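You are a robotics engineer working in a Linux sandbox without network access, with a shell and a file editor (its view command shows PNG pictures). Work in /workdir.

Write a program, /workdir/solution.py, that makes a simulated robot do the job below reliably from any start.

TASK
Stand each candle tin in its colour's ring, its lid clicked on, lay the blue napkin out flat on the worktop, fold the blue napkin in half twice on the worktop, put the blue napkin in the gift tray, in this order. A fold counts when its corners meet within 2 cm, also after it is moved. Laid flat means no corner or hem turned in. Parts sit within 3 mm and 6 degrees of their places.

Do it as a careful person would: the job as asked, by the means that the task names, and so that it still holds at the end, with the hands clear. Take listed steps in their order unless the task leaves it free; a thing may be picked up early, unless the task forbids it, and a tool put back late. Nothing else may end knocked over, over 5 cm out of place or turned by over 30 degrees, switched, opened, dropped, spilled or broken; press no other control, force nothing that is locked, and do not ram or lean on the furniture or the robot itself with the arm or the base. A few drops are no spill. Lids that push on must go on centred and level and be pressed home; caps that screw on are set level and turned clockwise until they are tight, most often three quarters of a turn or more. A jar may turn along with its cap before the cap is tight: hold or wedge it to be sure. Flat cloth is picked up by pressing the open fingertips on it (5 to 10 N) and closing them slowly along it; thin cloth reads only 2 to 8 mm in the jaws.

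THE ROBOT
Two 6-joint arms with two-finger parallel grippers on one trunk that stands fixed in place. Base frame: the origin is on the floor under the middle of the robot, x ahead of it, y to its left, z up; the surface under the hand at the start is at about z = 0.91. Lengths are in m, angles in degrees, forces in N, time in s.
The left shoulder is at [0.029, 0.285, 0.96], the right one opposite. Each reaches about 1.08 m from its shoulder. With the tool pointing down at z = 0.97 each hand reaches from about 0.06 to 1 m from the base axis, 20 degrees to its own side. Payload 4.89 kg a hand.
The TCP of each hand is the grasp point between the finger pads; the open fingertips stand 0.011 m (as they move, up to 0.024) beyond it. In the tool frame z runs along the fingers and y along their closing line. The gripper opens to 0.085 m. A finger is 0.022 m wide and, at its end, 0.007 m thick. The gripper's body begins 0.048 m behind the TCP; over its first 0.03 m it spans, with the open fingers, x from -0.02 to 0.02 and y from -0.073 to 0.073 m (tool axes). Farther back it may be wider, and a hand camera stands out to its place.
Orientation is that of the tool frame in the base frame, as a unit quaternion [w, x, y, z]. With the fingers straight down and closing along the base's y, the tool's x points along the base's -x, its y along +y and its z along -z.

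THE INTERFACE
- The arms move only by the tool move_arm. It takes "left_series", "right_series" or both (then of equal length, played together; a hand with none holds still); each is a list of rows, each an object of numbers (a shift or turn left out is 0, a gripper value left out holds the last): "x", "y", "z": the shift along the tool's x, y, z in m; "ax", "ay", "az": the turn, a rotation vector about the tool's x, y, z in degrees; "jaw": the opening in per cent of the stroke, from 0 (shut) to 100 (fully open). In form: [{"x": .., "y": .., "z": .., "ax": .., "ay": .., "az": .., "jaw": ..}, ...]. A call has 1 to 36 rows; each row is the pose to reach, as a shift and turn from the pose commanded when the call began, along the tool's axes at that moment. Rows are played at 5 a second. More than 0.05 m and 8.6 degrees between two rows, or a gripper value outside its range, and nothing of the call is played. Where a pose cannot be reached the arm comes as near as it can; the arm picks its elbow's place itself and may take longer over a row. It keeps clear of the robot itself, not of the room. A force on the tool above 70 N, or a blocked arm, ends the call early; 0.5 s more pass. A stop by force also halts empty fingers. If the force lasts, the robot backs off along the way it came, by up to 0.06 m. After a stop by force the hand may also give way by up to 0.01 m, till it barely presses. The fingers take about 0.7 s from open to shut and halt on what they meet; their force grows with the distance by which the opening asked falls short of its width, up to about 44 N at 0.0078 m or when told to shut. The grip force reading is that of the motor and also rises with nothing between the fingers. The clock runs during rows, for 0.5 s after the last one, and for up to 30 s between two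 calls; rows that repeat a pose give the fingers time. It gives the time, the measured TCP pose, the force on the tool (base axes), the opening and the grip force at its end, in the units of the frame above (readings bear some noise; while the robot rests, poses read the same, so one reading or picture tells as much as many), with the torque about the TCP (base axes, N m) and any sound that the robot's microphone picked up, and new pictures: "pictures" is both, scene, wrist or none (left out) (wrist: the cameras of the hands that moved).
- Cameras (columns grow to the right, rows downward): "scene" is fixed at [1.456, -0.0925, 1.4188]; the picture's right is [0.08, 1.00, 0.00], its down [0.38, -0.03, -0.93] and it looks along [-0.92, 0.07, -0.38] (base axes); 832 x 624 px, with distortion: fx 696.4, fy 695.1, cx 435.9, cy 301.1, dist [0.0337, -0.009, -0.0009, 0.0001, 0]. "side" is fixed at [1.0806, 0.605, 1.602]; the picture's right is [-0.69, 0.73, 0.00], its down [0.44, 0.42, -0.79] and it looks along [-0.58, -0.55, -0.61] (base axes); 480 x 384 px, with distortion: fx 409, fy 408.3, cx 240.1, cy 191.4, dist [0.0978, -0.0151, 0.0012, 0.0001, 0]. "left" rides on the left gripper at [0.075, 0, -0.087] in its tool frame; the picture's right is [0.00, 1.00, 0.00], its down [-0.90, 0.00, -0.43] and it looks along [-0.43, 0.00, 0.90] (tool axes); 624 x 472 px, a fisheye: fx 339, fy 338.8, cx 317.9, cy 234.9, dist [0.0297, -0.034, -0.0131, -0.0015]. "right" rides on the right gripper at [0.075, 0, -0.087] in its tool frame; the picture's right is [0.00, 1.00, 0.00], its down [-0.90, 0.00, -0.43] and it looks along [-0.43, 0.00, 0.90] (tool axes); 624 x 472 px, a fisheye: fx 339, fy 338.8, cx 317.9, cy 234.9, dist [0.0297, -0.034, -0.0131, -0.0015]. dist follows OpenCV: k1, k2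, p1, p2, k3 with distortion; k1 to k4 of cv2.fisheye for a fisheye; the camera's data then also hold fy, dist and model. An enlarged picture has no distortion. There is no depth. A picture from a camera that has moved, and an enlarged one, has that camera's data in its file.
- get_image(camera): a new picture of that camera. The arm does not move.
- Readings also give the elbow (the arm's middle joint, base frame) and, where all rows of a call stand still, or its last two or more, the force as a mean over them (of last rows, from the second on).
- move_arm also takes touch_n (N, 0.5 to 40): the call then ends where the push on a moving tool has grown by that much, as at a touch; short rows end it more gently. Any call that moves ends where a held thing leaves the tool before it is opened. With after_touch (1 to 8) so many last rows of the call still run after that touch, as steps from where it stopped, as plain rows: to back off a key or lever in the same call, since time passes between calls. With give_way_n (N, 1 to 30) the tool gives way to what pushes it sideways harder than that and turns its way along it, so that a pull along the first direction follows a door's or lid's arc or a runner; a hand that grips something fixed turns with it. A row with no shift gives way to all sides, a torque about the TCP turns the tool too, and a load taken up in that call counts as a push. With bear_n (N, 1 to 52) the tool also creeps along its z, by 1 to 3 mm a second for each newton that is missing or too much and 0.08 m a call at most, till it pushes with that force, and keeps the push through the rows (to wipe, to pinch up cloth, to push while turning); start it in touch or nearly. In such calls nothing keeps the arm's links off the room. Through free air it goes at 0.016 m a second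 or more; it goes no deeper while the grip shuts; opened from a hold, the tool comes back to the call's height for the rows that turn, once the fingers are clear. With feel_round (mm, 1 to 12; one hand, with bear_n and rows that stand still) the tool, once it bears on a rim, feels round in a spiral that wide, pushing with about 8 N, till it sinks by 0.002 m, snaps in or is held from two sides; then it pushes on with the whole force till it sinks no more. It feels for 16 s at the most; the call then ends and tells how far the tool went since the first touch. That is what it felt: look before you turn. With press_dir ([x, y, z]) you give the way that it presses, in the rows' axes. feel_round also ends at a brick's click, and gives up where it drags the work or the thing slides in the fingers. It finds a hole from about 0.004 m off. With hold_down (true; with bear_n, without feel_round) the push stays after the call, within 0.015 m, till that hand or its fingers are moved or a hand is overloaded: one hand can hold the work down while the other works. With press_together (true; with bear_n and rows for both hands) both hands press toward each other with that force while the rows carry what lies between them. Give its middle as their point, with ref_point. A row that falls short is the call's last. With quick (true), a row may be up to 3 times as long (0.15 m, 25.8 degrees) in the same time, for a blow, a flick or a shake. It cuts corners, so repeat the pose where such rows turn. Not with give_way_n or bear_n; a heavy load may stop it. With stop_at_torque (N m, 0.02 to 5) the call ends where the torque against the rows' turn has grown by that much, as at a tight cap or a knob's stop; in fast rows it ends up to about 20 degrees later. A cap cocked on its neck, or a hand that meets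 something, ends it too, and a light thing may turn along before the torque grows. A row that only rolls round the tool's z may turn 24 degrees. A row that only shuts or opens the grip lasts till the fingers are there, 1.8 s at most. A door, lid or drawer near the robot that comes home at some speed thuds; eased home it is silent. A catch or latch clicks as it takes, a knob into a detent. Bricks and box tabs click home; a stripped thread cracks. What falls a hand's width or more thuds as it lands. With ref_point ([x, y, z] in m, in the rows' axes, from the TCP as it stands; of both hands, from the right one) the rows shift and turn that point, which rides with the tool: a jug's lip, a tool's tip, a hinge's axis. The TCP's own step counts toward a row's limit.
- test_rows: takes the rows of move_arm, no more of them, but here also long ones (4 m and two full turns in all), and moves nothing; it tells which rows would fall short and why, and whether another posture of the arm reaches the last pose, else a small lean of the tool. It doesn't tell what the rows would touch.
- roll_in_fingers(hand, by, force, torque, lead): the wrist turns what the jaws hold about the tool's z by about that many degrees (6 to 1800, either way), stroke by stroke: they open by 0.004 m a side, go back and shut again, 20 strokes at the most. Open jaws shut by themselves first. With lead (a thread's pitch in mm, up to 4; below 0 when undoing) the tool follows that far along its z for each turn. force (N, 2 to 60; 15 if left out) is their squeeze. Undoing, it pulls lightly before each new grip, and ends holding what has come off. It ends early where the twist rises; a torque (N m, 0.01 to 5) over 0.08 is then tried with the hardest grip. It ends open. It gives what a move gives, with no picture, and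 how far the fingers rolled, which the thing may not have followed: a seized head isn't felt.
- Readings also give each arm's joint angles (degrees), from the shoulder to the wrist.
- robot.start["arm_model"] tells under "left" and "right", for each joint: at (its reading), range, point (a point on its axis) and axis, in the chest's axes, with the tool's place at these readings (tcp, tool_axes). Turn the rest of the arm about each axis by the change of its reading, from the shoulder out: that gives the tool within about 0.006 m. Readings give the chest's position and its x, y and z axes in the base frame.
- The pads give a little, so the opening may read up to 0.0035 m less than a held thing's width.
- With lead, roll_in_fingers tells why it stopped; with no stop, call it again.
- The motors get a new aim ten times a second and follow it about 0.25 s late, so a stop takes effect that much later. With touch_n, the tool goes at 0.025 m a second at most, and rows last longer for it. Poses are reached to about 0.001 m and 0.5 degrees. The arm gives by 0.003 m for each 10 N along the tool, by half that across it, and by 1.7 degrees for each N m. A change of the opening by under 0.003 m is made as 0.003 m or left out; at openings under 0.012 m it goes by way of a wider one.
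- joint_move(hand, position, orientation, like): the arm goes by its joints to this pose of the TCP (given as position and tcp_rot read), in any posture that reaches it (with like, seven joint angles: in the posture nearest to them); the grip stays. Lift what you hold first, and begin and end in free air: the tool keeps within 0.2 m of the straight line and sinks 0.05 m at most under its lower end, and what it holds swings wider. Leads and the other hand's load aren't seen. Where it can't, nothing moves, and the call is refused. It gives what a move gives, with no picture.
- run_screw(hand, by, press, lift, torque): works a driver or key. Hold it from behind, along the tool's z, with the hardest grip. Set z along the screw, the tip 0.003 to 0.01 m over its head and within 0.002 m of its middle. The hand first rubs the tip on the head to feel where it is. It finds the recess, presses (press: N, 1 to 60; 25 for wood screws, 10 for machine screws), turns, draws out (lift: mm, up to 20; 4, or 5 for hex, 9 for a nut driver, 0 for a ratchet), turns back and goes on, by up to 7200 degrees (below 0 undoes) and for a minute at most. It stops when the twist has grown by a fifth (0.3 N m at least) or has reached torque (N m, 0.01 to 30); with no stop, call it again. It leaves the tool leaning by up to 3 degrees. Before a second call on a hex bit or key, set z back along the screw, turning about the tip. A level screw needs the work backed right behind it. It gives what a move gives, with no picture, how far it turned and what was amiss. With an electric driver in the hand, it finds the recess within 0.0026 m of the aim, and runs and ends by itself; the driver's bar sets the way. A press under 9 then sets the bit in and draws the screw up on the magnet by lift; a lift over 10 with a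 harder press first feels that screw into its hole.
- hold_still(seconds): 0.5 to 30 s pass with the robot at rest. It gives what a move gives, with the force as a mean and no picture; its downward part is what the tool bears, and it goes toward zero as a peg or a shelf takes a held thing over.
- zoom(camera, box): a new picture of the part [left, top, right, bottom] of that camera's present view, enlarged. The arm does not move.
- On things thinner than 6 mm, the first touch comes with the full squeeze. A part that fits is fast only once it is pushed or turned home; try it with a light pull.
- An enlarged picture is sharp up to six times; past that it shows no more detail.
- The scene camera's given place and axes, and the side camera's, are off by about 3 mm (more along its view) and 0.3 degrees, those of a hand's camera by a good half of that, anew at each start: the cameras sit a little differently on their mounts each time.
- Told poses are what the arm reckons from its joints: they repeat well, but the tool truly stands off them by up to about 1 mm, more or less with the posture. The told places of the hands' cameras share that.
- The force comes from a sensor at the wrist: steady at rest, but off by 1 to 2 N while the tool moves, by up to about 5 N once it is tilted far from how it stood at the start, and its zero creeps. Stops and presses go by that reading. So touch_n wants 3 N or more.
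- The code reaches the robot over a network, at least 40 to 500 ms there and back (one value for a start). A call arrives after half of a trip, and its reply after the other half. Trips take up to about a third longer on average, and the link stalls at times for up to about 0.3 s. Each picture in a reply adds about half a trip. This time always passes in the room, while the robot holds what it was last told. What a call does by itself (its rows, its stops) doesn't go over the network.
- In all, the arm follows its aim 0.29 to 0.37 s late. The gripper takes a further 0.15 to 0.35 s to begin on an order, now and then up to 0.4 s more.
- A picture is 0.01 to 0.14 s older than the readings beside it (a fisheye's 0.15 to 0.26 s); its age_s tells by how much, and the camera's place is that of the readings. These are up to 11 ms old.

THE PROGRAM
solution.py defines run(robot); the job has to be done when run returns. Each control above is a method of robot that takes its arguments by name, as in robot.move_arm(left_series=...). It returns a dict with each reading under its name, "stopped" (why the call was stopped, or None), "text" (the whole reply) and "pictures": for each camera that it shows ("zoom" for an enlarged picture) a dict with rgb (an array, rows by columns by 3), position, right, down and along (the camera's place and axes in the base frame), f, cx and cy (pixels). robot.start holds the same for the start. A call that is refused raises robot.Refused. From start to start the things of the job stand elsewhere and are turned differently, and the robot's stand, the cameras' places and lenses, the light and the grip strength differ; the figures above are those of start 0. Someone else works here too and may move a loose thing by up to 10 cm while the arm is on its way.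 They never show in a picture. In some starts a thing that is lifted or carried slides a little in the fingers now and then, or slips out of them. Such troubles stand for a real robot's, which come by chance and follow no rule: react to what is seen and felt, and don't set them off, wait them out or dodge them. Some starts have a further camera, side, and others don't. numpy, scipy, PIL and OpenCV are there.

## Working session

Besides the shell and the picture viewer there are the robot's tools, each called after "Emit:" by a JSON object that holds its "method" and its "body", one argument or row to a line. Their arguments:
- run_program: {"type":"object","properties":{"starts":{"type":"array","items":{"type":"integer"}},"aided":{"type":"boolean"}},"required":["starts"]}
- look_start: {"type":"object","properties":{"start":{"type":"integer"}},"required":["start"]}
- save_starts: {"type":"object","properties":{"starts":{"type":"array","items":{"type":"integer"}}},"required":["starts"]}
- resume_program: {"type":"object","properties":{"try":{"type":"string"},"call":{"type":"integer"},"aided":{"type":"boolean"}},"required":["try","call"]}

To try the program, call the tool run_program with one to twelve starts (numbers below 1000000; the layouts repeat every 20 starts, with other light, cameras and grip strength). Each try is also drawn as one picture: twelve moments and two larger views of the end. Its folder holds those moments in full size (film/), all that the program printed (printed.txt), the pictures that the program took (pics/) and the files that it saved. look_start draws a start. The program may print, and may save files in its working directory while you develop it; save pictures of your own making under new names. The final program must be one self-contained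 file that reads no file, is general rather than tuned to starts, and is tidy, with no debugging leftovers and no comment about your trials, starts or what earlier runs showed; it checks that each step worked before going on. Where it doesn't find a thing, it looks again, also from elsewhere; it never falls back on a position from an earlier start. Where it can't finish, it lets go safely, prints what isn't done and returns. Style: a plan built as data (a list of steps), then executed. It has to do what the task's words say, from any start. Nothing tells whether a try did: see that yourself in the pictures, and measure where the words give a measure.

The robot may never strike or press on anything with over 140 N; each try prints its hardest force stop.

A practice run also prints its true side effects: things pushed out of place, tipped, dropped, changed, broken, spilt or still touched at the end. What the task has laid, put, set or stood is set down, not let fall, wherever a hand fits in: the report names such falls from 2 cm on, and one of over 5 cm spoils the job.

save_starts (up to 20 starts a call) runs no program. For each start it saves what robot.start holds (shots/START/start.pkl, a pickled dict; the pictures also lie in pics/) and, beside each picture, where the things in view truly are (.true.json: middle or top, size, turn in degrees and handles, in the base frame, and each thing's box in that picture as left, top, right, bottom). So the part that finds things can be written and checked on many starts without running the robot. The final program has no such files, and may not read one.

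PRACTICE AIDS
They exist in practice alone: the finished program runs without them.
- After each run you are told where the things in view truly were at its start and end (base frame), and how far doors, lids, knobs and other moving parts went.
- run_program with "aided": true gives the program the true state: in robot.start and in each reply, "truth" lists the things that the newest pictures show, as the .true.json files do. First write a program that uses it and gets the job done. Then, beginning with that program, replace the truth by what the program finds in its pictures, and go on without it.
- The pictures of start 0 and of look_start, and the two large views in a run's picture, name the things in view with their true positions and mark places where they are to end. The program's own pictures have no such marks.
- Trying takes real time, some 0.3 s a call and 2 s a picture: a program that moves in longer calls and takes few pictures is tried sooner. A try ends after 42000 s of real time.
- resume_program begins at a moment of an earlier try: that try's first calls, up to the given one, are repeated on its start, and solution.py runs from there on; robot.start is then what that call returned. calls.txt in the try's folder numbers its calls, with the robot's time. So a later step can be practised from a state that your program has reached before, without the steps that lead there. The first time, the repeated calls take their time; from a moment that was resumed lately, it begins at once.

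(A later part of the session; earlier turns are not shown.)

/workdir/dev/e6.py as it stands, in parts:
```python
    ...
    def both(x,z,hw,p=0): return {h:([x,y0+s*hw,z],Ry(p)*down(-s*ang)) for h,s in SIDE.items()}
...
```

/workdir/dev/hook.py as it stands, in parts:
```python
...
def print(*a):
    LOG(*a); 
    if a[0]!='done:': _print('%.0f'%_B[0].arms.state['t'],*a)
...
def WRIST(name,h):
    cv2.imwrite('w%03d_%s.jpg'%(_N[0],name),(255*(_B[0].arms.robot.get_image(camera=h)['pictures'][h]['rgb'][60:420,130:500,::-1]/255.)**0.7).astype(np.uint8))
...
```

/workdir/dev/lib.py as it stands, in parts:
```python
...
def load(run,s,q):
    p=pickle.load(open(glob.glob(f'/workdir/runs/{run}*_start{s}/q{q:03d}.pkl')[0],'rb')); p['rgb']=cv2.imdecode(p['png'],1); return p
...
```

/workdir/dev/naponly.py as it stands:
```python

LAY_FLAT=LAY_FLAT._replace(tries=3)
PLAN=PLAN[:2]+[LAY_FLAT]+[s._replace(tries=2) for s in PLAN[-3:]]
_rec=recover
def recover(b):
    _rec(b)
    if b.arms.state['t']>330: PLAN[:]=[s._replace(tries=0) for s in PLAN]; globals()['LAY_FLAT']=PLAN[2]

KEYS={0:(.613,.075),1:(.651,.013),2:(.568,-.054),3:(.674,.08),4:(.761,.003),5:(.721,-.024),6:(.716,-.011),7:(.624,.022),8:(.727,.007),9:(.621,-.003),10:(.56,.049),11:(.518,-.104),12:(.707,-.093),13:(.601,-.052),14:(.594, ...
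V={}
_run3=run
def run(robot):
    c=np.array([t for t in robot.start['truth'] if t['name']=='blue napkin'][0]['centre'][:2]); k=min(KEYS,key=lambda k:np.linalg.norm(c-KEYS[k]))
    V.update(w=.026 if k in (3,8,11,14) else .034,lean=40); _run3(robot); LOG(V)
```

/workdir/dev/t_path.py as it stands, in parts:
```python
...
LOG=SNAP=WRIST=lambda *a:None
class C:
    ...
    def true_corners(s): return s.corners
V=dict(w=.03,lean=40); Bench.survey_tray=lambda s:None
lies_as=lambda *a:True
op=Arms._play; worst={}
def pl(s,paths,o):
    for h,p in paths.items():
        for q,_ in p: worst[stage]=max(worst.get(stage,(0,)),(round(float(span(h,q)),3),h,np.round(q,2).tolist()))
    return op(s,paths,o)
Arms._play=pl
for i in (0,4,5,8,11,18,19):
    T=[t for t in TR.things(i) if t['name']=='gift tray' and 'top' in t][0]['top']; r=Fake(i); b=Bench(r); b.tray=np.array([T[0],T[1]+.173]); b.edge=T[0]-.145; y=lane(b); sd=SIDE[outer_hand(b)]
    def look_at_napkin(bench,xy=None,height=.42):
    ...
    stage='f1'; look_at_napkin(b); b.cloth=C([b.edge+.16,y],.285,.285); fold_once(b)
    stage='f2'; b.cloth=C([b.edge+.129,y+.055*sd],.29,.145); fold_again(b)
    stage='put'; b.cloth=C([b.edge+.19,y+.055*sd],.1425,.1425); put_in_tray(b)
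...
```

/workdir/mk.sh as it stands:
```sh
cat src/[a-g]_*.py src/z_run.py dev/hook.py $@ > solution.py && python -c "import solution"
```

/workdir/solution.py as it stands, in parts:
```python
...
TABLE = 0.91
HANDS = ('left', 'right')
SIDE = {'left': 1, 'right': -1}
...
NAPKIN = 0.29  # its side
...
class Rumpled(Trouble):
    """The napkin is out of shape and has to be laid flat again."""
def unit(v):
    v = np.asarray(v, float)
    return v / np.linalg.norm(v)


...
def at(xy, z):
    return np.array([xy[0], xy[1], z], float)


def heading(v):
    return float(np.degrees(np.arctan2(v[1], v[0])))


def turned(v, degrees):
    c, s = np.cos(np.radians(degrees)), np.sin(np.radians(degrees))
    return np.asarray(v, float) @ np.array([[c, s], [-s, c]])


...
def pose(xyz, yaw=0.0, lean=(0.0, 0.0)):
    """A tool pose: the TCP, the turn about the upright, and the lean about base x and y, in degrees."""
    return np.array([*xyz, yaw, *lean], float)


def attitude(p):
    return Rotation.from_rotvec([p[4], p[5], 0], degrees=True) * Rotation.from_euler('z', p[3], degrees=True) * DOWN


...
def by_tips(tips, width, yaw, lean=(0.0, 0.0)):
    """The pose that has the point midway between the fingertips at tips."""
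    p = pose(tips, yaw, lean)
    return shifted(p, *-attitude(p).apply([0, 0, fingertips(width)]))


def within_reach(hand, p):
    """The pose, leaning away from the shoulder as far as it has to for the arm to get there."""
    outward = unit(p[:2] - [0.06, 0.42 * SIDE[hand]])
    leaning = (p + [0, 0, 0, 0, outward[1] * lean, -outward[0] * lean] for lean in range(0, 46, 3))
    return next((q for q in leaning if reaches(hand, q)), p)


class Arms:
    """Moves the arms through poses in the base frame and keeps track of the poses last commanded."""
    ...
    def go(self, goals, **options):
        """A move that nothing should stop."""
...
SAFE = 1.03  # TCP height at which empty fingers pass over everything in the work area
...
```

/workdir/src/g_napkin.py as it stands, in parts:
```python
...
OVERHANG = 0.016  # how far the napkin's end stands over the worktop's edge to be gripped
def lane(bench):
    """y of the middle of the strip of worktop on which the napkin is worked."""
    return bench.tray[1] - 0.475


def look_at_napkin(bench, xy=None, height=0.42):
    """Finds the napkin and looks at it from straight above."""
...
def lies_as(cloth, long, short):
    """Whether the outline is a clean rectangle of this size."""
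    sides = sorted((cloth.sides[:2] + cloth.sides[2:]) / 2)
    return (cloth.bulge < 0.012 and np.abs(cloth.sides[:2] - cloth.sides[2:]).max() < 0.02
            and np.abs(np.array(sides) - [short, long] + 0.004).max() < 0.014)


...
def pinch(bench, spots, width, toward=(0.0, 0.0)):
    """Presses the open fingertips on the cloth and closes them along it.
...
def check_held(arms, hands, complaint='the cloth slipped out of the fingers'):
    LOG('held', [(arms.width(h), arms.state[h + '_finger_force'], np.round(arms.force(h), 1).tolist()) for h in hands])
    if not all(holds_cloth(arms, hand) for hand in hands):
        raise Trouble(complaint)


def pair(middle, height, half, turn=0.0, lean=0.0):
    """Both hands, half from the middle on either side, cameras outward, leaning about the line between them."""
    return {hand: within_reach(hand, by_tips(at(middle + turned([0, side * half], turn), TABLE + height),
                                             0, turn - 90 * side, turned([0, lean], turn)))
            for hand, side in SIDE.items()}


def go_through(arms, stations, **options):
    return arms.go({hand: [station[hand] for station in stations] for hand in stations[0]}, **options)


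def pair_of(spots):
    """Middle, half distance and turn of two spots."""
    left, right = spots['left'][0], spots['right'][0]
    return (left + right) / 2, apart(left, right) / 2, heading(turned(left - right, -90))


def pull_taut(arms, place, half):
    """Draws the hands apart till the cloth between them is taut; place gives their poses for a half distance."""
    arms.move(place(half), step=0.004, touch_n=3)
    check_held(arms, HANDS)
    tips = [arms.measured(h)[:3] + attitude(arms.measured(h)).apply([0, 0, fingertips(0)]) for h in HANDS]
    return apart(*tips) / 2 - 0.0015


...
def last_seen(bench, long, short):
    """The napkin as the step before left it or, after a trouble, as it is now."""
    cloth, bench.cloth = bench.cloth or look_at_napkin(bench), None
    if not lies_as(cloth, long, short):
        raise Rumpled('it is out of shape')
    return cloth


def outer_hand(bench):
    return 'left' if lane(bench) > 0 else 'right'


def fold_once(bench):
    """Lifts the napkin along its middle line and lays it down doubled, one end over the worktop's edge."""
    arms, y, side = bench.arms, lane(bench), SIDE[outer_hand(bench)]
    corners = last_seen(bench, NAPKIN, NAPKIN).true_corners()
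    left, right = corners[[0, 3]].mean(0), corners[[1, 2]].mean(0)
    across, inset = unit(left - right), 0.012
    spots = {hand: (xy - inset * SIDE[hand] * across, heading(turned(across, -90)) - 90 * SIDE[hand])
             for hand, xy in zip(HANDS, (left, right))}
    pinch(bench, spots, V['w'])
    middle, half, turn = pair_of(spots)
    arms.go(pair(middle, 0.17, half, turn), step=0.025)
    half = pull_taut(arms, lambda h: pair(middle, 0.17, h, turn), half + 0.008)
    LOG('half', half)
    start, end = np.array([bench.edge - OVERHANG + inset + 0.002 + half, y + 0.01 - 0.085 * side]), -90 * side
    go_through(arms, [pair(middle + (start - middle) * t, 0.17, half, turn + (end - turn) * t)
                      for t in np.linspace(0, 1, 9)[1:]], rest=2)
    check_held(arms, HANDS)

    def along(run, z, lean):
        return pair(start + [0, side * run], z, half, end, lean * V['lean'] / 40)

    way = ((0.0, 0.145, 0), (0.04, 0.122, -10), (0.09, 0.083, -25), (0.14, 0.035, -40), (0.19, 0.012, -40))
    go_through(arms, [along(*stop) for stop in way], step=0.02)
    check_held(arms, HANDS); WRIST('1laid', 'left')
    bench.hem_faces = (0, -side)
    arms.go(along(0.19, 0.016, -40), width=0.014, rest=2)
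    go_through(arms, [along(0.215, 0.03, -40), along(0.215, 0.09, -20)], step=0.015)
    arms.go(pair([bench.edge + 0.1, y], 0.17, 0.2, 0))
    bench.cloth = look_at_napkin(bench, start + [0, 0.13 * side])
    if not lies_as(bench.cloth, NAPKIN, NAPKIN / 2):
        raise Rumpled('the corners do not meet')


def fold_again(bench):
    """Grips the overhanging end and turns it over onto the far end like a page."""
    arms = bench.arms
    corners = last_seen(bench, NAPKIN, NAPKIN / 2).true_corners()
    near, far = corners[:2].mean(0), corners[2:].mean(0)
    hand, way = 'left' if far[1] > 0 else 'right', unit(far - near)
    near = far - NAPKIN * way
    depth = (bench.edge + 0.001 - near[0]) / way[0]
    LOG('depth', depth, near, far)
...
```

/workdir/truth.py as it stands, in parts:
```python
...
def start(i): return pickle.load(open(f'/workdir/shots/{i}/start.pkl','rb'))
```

Emit:
{"method": "run_program", "body": {
  "starts": [100],
  "aided": true
}}

```text
start 100: the program ran to its end; ended at 6 s after 18 calls; force stops 0; side effects: none; picture: runs/012_start100/film.png
truly, at the start (base frame, m): candle tin middle [0.529, -0.453, 0.927], turned -87.0 degrees; candle tin middle [0.504, -0.334, 0.927], turned 94.0 degrees; candle tin middle [0.674, -0.12, 0.927], turned -10.0 degrees; candle tin middle [0.695, -0.254, 0.927], turned 95.0 degrees; tin lid middle [0.529, -0.182, 0.916], turned -97.0 degrees; tin lid middle [0.582, -0.378, 0.916], turned -171.0 degrees; tin lid middle [0.614, -0.256, 0.916], turned -177.0 degrees; tin lid middle [0.674, -0.405, 0.916], turned 171.0 degrees; blue napkin middle [0.613, 0.075, 0.928], its own corners [[0.638, 0.116, 0.911], [0.683, 0.031, 0.911], [0.551, -0.025, 0.911], [0.522, 0.183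, 0.911]], 30% lying open; worktop top [0.85, 0.12, 0.91], turned -90.0 degrees; gift tray top [0.605, 0.364, 0.914], turned -90.0 degrees; gift tray middle [0.605, 0.44, 0.922], turned -90.0 degrees
truly, at the end (base frame, m): candle tin middle [0.529, -0.453, 0.927], turned -87.0 degrees; candle tin middle [0.504, -0.334, 0.927], turned 94.0 degrees; candle tin middle [0.674, -0.12, 0.927], turned -10.0 degrees; candle tin middle [0.695, -0.254, 0.927], turned 95.0 degrees; tin lid middle [0.529, -0.182, 0.916], turned -97.0 degrees; tin lid middle [0.582, -0.378, 0.916], turned -171.0 degrees; tin lid middle [0.614, -0.256, 0.916], turned -177.0 degrees; tin lid middle [0.674, -0.405, 0.916], turned 171.0 degrees; blue napkin middle [0.613, 0.075, 0.928], its own corners [[0.638, 0.116, 0.911], [0.683, 0.031, 0.911], [0.551, -0.025, 0.911], [0.522, 0.183, 0.911]], 30% lying open; worktop top [0.85, 0.12, 0.91], turned -90.0 degrees; gift tray top [0.605, 0.364, 0.914], turned -90.0 degrees; gift tray middle [0.605, 0.44, 0.922], turned -90.0 degrees
```

```bash
cd /workdir && cut -c1-520 runs/012_start100/log.txt
```

```text
0.36 0 0.012 left hand would fall short: row 15, 16, 17, 18 (row 15: joint 6 at its end (1 is at the shoulder); short by 0.027 m and 1.0 degrees; another posture of the arm reaches the last pose) | right hand would fall short: row 18 (row 18: the arm would meet the other arm; short by 0.014 m and 0.0 degrees; no clear posture reaches the last pose from here; it does with the tool turned by [11.0, -11.0, 0.0] degrees about the base axes)
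0.36 0 0.17 left hand would fall short: row 15, 16, 17, 18 (row 15: joint 6 at its end (1 is at the shoulder); short by 0.027 m and 1.0 degrees; another posture of the arm reaches the last pose) | right hand would fall short: row 17, 18 (row 17: the arm would meet the other arm; short by 0.009 m and 0.0 degrees; no clear posture reaches the last pose from here)
0.36 -30 0.012 left hand would fall short: row 10, 11, 12, 13, 14, 15, 16, 17, 18 (row 10: joint 6 at its end (1 is at the shoulder); short by 0.027 m and 1.0 degrees; another posture of the arm reaches the last pose) | right hand would fall short: row 13, 14, 15, 16, 17, 18 (row 13: the arm would meet the other arm; short by 0.017 m and 0.0 degrees; no clear posture reaches the last pose from here; it does with the tool turned by [10.0, -10.0, 4.0] degrees about the base axes)
0.36 -30 0.17 left hand would fall short: row 10, 11, 12, 13, 14, 15, 16, 17, 18 (row 10: joint 6 at its end (1 is at the shoulder); short by 0.027 m and 1.0 degrees; another posture of the arm reaches the last pose) | right hand would fall short: row 11, 12, 13, 14, 15, 16, 17, 18 (row 11: the arm would meet the other arm; short by 0.005 m and 0.0 degrees; no clear posture reaches the last pose from here; it does with the tool turned by [21.0, -21.0, 4.0] degrees about the base axes)
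0.36 30 0.012 every row is in reach
0.36 30 0.17 every row is in reach
0.46 0 0.012 left hand would fall short: row 14, 15, 16, 17, 18 (row 14: joint 6 at its end (1 is at the shoulder); short by 0.01 m and 1.0 degrees; another posture of the arm reaches the last pose) | right hand would fall short: row 18 (row 18: the arm would meet the other arm; short by 0.022 m and 0.0 degrees; no clear posture reaches the last pose from here; it does with the tool turned by [21.0, 21.0, 0.0] degrees about the base axes)
0.46 0 0.17 left hand would fall short: row 14, 15, 16, 17, 18 (row 14: joint 6 at its end (1 is at the shoulder); short by 0.01 m and 1.0 degrees; another posture of the arm reaches the last pose)
0.46 -30 0.012 left hand would fall short: row 9, 10, 11, 12, 13, 14, 15, 16, 17, 18 (row 9: joint 6 at its end (1 is at the shoulder); short by 0.01 m and 1.0 degrees; another posture of the arm reaches the last pose) | right hand would fall short: row 12, 13, 14, 15, 16, 17, 18 (row 12: the arm would meet the other arm; short by 0.006 m and 0.0 degrees; no clear posture reaches the last pose from here; it does with the tool turned by [10.0, -10.0, 3.0] degrees about the base axes)
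0.46 -30 0.17 left hand would fall short: row 9, 10, 11, 12, 13, 14, 15, 16, 17, 18 (row 9: joint 6 at its end (1 is at the shoulder); short by 0.01 m and 1.0 degrees; another posture of the arm reaches the last pose) | right hand would fall short: row 16, 17, 18 (row 16: the arm would meet the other arm; short by 0.015 m and 3.0 degrees; no clear posture reaches the last pose from here; it does with the tool turned by [0.0, -30.0, -2.0] degrees about the base axes)
0.46 30 0.012 every row is in reach
0.46 30 0.17 every row is in reach
0.56 0 0.012 left hand would fall short: row 14, 15, 16, 17, 18 (row 14: joint 6 at its end (1 is at the shoulder); short by 0.011 m and 1.0 degrees; another posture of the arm reaches the last pose)
0.56 0 0.17 left hand would fall short: row 14, 15, 16, 17, 18 (row 14: joint 6 at its end (1 is at the shoulder); short by 0.011 m and 1.0 degrees; another posture of the arm reaches the last pose)
0.56 -30 0.012 left hand would fall short: row 9, 10, 11, 12, 13, 14, 15, 16, 17, 18 (row 9: joint 6 at its end (1 is at the shoulder); short by 0.011 m and 1.0 degrees; another posture of the arm reaches the last pose) | right hand would fall short: row 12, 13, 14, 15, 17 (row 12: the arm would meet the other arm; short by 0.005 m and 1.0 degrees; another posture of the arm reaches the last pose)
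0.56 -30 0.17 left hand would fall short: row 9, 10, 11, 12, 13, 14, 15, 16, 17, 18 (row 9: joint 6 at its end (1 is at the shoulder); short by 0.011 m and 1.0 degrees; another posture of the arm reaches the last pose) | right hand would fall short: row 15, 16, 17, 18 (row 15: the arm would meet the other arm; short by 0.01 m and 1.0 degrees; no clear posture reaches the last pose from here)
0.56 30 0.012 every row is in reach
0.56 30 0.17 every row is in reach
```

```bash
cd /workdir && python3 - <<'E'
import cv2,numpy as np,pickle
print([ (j['range']) for j in pickle.load(open('shots/0/start.pkl','rb'))['arm_model']['left']['joints']] if 'joints' in pickle.load(open('shots/0/start.pkl','rb'))['arm_model']['left'] else str(pickle.load(open('shots/0/start.pkl','rb'))['arm_model']['left'])[:900])
fs=[(107,11),(107,19),(114,11),(116,11),(103,11),(111,12),(112,13),(112,14)]
r=[]
for s,n in fs:
    im=cv2.imread(f'runs/011_start{s}/c{n:03d}_lay_flat.jpg'); im=im[20:380,20:380]
    cv2.putText(im,f'{s} {n}',(3,14),0,.5,(0,0,255),1); r.append(im)
cv2.imwrite('v/t.jpg',np.vstack([np.hstack(r[:4]),np.hstack(r[4:])]))
E
ls runs/011_start112/film; tail -12 runs/011_start112/calls.txt | cut -c1-150
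```

```text
{'at': [12.89, 3.2, 0.0, 85.03, 88.22, 90.01, 12.88], 'range': [[-170.0, 170.0], [-95.0, 112.0], [0.0, 0.0], [2.0, 164.0], [-66.0, 273.0], [-170.0, 170.0], [-175.0, 175.0]], 'point': [[0.06, 0.42, 0.0], [0.0292, 0.2855, 0.0], [0.0292, 0.2855, 0.0], [0.0816, 0.4079, 0.4243], [0.4635, 0.3205, 0.4364], [0.4352, 0.1967, 0.4364], [0.5327, 0.1744, 0.3364]], 'axis': [[0.0, 0.0, -1.0], [0.2231, 0.9748, 0.0], [0.0, 0.0, 0.0], [0.2231, 0.9748, 0.0], [-0.2231, -0.9748, 0.0], [0.9748, -0.2231, -0.0002], [0.0002, -0.0002, 1.0]], 'slides': [False, False, False, False, False, False, False], 'tcp': [0.5326, 0.1744, 0.1943], 'tool_axes': [[-1.0, 0.0002, 0.0002], [0.0002, 1.0, 0.0002], [-0.0002, 0.0002, -1.0]]}
00_0s.png
01_22s.png
02_41s.png
03_60s.png
04_75s.png
05_91s.png
06_107s.png
07_132s.png
08_151s.png
09_184s.png
10_206s.png
11_240s.png
91 223.5 s move_arm
92 224.8 s move_arm
93 228.2 s move_arm
94 228.4 s get_image
95 230.8 s move_arm
96 230.9 s get_image
97 233.5 s move_arm
98 233.7 s get_image
99 236.2 s move_arm
100 236.3 s get_image
101 238.1 s move_arm
102 239.5 s move_arm
```

View /workdir/v/t.jpg

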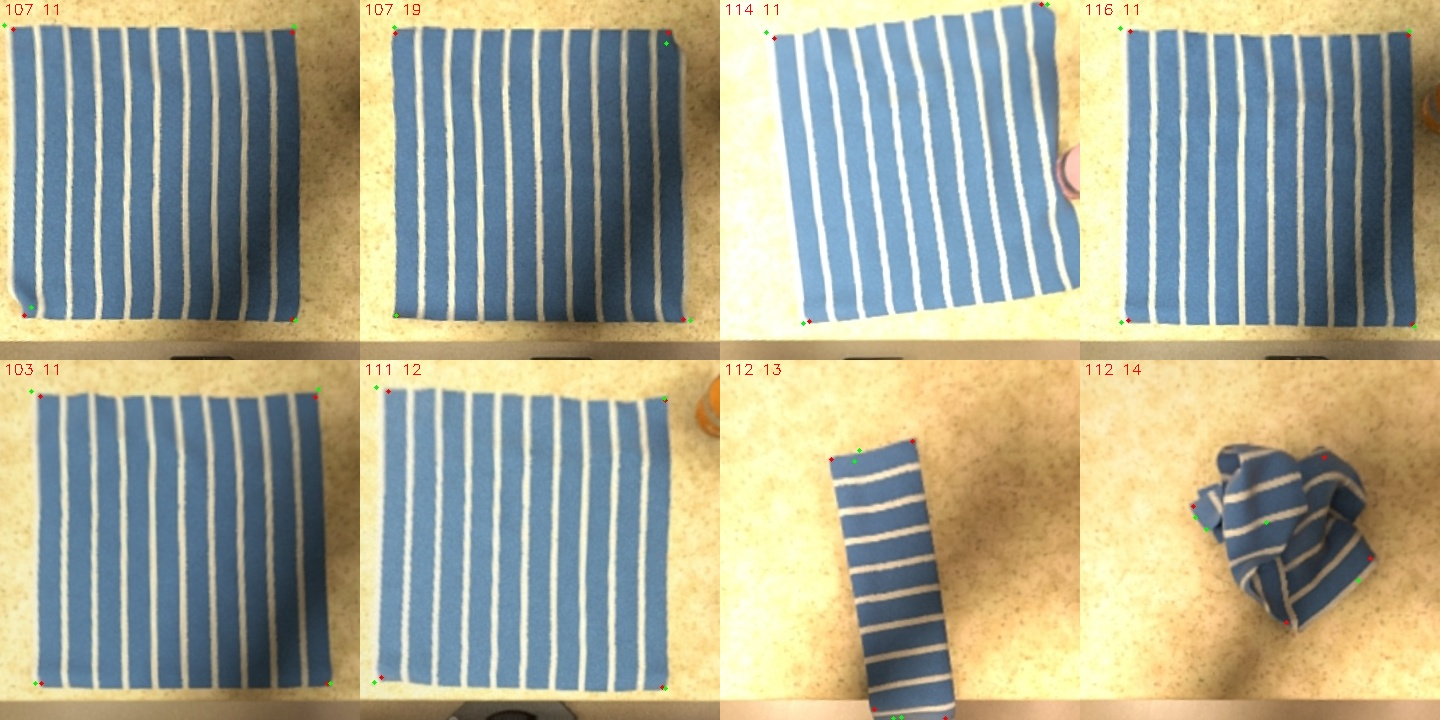

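```bash
cd /workdir && python3 - <<'E'
import re
s=open('src/g_napkin.py').read()
s=s.replace('''def pair(middle, height, half, turn=0.0, lean=0.0):
    """Both hands, half from the middle on either side, cameras outward, leaning about the line between them."""
    return {hand: within_reach(hand, by_tips(at(middle + turned([0, side * half], turn), TABLE + height),
                                             0, turn - 90 * side, turned([0, lean], turn)))
            for hand, side in SIDE.items()}
''','''def pair(middle, height, half, turn=0.0, lean=0.0, yaw=None):
    """Both hands, half from the middle on either side, leaning about the line between them.
    Their cameras are on the outside, unless a yaw is given for both."""
    return {hand: within_reach(hand, by_tips(at(middle + turned([0, side * half], turn), TABLE + height),
                                             0, turn + (yaw or -90 * side), turned([0, lean], turn)))
            for hand, side in SIDE.items()}
''')
a=s.index('def outer_hand'); b=s.index('def fold_again')
s=s[:a]+'''def fold_once(bench):
    """Lifts the napkin along its middle line and lays it down doubled, one end over the worktop's edge."""
    arms, side = bench.arms, 1 if lane(bench) > 0 else -1
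    corners = last_seen(bench, NAPKIN, NAPKIN).true_corners()
    left, right = corners[[0, 3]].mean(0), corners[[1, 2]].mean(0)
    across, inset = unit(left - right), 0.012
    spots = {hand: (xy - inset * SIDE[hand] * across, heading(turned(across, -90)) + 90 * side)
             for hand, xy in zip(HANDS, (left, right))}
    pinch(bench, spots, V['w'])
    middle, half, turn = pair_of(spots)

    def hanging(xy, half, turn):
        return pair(xy, 0.17, half, turn, yaw=90 * side)

    arms.go(hanging(middle, half, turn), step=0.025)
    half = pull_taut(arms, lambda h: hanging(middle, h, turn), half + 0.008)
    LOG('half', half)
    crease = np.array([bench.edge - OVERHANG + inset + 0.002 + half, side * min(side * lane(bench) + 0.11, 0.12)])

    def along(run, z, lean):
        return pair(crease + [0, side * run], z, half, -90 * side, lean * V['lean'] / 40, 90 * side)

    start = crease - [0, 0.19 * side]
    go_through(arms, [hanging(middle + (start - middle) * t, half, turn - (90 * side + turn) * t)
                      for t in np.linspace(0, 1, 9)[1:]], rest=2)
    check_held(arms, HANDS)
    way = ((-0.19, 0.145, 0), (-0.15, 0.122, -10), (-0.1, 0.083, -25), (-0.05, 0.035, -40), (0, 0.012, -40))
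    go_through(arms, [along(*stop) for stop in way], step=0.02)
    check_held(arms, HANDS); WRIST('1laid', 'left')
    bench.hem_faces = (0, -side)
    arms.go(along(0, 0.016, -40), width=0.014, rest=2)
    go_through(arms, [along(0.025, 0.03, -40), along(0.025, 0.09, -20)], step=0.015)
    arms.go({hand: pose((bench.edge + 0.1, 0.22 * SIDE[hand], SAFE + 0.07)) for hand in HANDS})
    bench.cloth = look_at_napkin(bench, crease - [0, 0.07 * side])
    if not lies_as(bench.cloth, NAPKIN, NAPKIN / 2):
        raise Rumpled('the corners do not meet')


'''+s[b:]
open('src/g_napkin.py','w').write(s)
t=open('dev/t_path.py').read()
t=t.replace("sd=SIDE[outer_hand(b)]","sd=1 if y>0 else -1; yc=sd*min(sd*y+.11,.12)-.07*sd").replace("y+.055*sd","yc")
t=t.replace("        for q,_ in p: worst","        REC.setdefault((i,stage),[]); \n        for q,_ in p: worst")
t=t.replace("    return op(s,paths,o)","    n=max(map(len,paths.values())); REC[i,stage]+=[{h:(paths[h][k][0] if h in paths else s.aim[h]).tolist() for h in HANDS} for k in range(n)]\n    return op(s,paths,o)")
t=t.replace("worst={}\ndef pl","worst={}; REC={}\ndef pl").replace("(0,4,5,8,11,18,19)","(0,2,3,4,5,8,9,11,18,19)")
t+='''
def thin(R,n=33):
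    A=np.array([r['left']+r['right'] for r in R])*np.tile([1,1,1,.004,.004,.004],2); keep=[0,len(R)-1]
    while len(keep)<min(n,len(R)):
        keep.sort(); I=np.stack([np.interp(range(len(R)),keep,A[keep,j]) for j in range(12)],1); e=np.linalg.norm(A-I,axis=1)
        if e.max()<.012: break
        keep.append(int(e.argmax()))
    return [{h:np.round(R[k][h],3).tolist() for h in HANDS} for k in sorted(keep)]
open('/workdir/dev/k2.py','w').write('REC='+repr({k:thin(v) for k,v in REC.items()})+"""
def rows_of(arms, hand, poses):
    back = attitude(arms.aim[hand]).inv()
    return [dict(zip(('x','y','z','ax','ay','az'), map(float,[*back.apply(p[:3]-arms.aim[hand][:3]), *(back*attitude(p)).as_rotvec(degrees=True)]))) for p in poses]
def run(robot):
    arms=Arms(robot); out=open('log.txt','w')
    for k,st in REC.items():
        try: t=robot.test_rows(**{h+'_series':rows_of(arms,h,[np.array(s[h]) for s in st]) for h in HANDS})['text']
        except Exception as e: t=str(e)
        if 'every row' not in t:
            import re; n=re.search(r'row (\\\\d+)',t); out.write(f'{k} {len(st)} '+t[:400].replace('\\\\n',' | ')+(str(st[int(n[1])-1]) if n else '')+'\\\\n')
""")
'''
open('dev/t_path.py','w').write(t)
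E
python3 dev/t_path.py && cat src/[a-g]_*.py dev/k2.py > solution.py && python3 -c "import solution"
```

```text
0 122 52 {'shake': 0.762, 'slide': 0.762, 'f1': 0.806, 'f2': 0.797, 'put': 0.723}
2 122 52 {'shake': 0.777, 'slide': 0.777, 'f1': 0.783, 'f2': 0.796, 'put': 0.738}
3 123 52 {'shake': 0.776, 'slide': 0.802, 'f1': 0.806, 'f2': 0.796, 'put': 0.76}
4 123 52 {'shake': 0.786, 'slide': 0.809, 'f1': 0.809, 'f2': 0.81, 'put': 0.765}
5 123 52 {'shake': 0.782, 'slide': 0.8, 'f1': 0.806, 'f2': 0.81, 'put': 0.774}
8 122 52 {'shake': 0.762, 'slide': 0.805, 'f1': 0.807, 'f2': 0.81, 'put': 0.765}
9 121 52 {'shake': 0.783, 'slide': 0.783, 'f1': 0.806, 'f2': 0.797, 'put': 0.723}
11 123 52 {'shake': 0.693, 'slide': 0.693, 'f1': 0.749, 'f2': 0.79, 'put': 0.705}
18 122 52 {'shake': 0.713, 'slide': 0.722, 'f1': 0.783, 'f2': 0.796, 'put': 0.688}
19 122 52 {'shake': 0.785, 'slide': 0.791, 'f1': 0.808, 'f2': 0.796, 'put': 0.773}
```

Emit:
{"method": "run_program", "body": {
  "starts": [100],
  "aided": true
}}

```text
start 100: the program ran to its end; ended at 17 s after 50 calls; force stops 0; side effects: none; picture: runs/013_start100/film.png
truly, at the start (base frame, m): candle tin middle [0.529, -0.453, 0.927], turned -87.0 degrees; candle tin middle [0.504, -0.334, 0.927], turned 94.0 degrees; candle tin middle [0.674, -0.12, 0.927], turned -10.0 degrees; candle tin middle [0.695, -0.254, 0.927], turned 95.0 degrees; tin lid middle [0.529, -0.182, 0.916], turned -97.0 degrees; tin lid middle [0.582, -0.378, 0.916], turned -171.0 degrees; tin lid middle [0.614, -0.256, 0.916], turned -177.0 degrees; tin lid middle [0.674, -0.405, 0.916], turned 171.0 degrees; blue napkin middle [0.613, 0.075, 0.928], its own corners [[0.638, 0.116, 0.911], [0.683, 0.031, 0.911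], [0.551, -0.025, 0.911], [0.522, 0.183, 0.911]], 30% lying open; worktop top [0.85, 0.12, 0.91], turned -90.0 degrees; gift tray top [0.605, 0.364, 0.914], turned -90.0 degrees; gift tray middle [0.605, 0.44, 0.922], turned -90.0 degrees
truly, at the end (base frame, m): candle tin middle [0.529, -0.453, 0.927], turned -87.0 degrees; candle tin middle [0.504, -0.334, 0.927], turned 94.0 degrees; candle tin middle [0.674, -0.12, 0.927], turned -10.0 degrees; candle tin middle [0.695, -0.254, 0.927], turned 95.0 degrees; tin lid middle [0.529, -0.182, 0.916], turned -97.0 degrees; tin lid middle [0.582, -0.378, 0.916], turned -171.0 degrees; tin lid middle [0.614, -0.256, 0.916], turned -177.0 degrees; tin lid middle [0.674, -0.405, 0.916], turned 171.0 degrees; blue napkin middle [0.613, 0.075, 0.928], its own corners [[0.638, 0.116, 0.911], [0.683, 0.031, 0.911], [0.551, -0.025, 0.911], [0.522, 0.183, 0.911]], 30% lying open; worktop top [0.85, 0.12, 0.91], turned -90.0 degrees; gift tray top [0.605, 0.364, 0.914], turned -90.0 degrees; gift tray middle [0.605, 0.44, 0.922], turned -90.0 degrees
```

```bash
cd /workdir && cut -c1-560 runs/013_start100/log.txt
```

```text
(no output)
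```

```bash
cd /workdir && python3 - <<'E'
s=open('dev/naponly.py').read()
a=s.index('KEYS=')
s='''
LAY_FLAT=LAY_FLAT._replace(tries=3)
PLAN=PLAN[:2]+[LAY_FLAT]+[s._replace(tries=2) for s in PLAN[-3:]]
_rec=recover
def recover(b):
    _rec(b)
    if isinstance(__import__('sys').exc_info()[1],Rumpled): PLAN[:]=[s._replace(tries=0) for s in PLAN]; globals()['LAY_FLAT']=PLAN[2]

'''+s[a:]
s=s.replace("V.update(w=.026 if k in (3,8,11,14) else .034,lean=40)","V.update(w=.034,lean=20 if k in (2,3,8,9,13) else 40)")
open('dev/naponly.py','w').write(s)
E
./mk.sh dev/naponly.py
```

```text
(no output)
```

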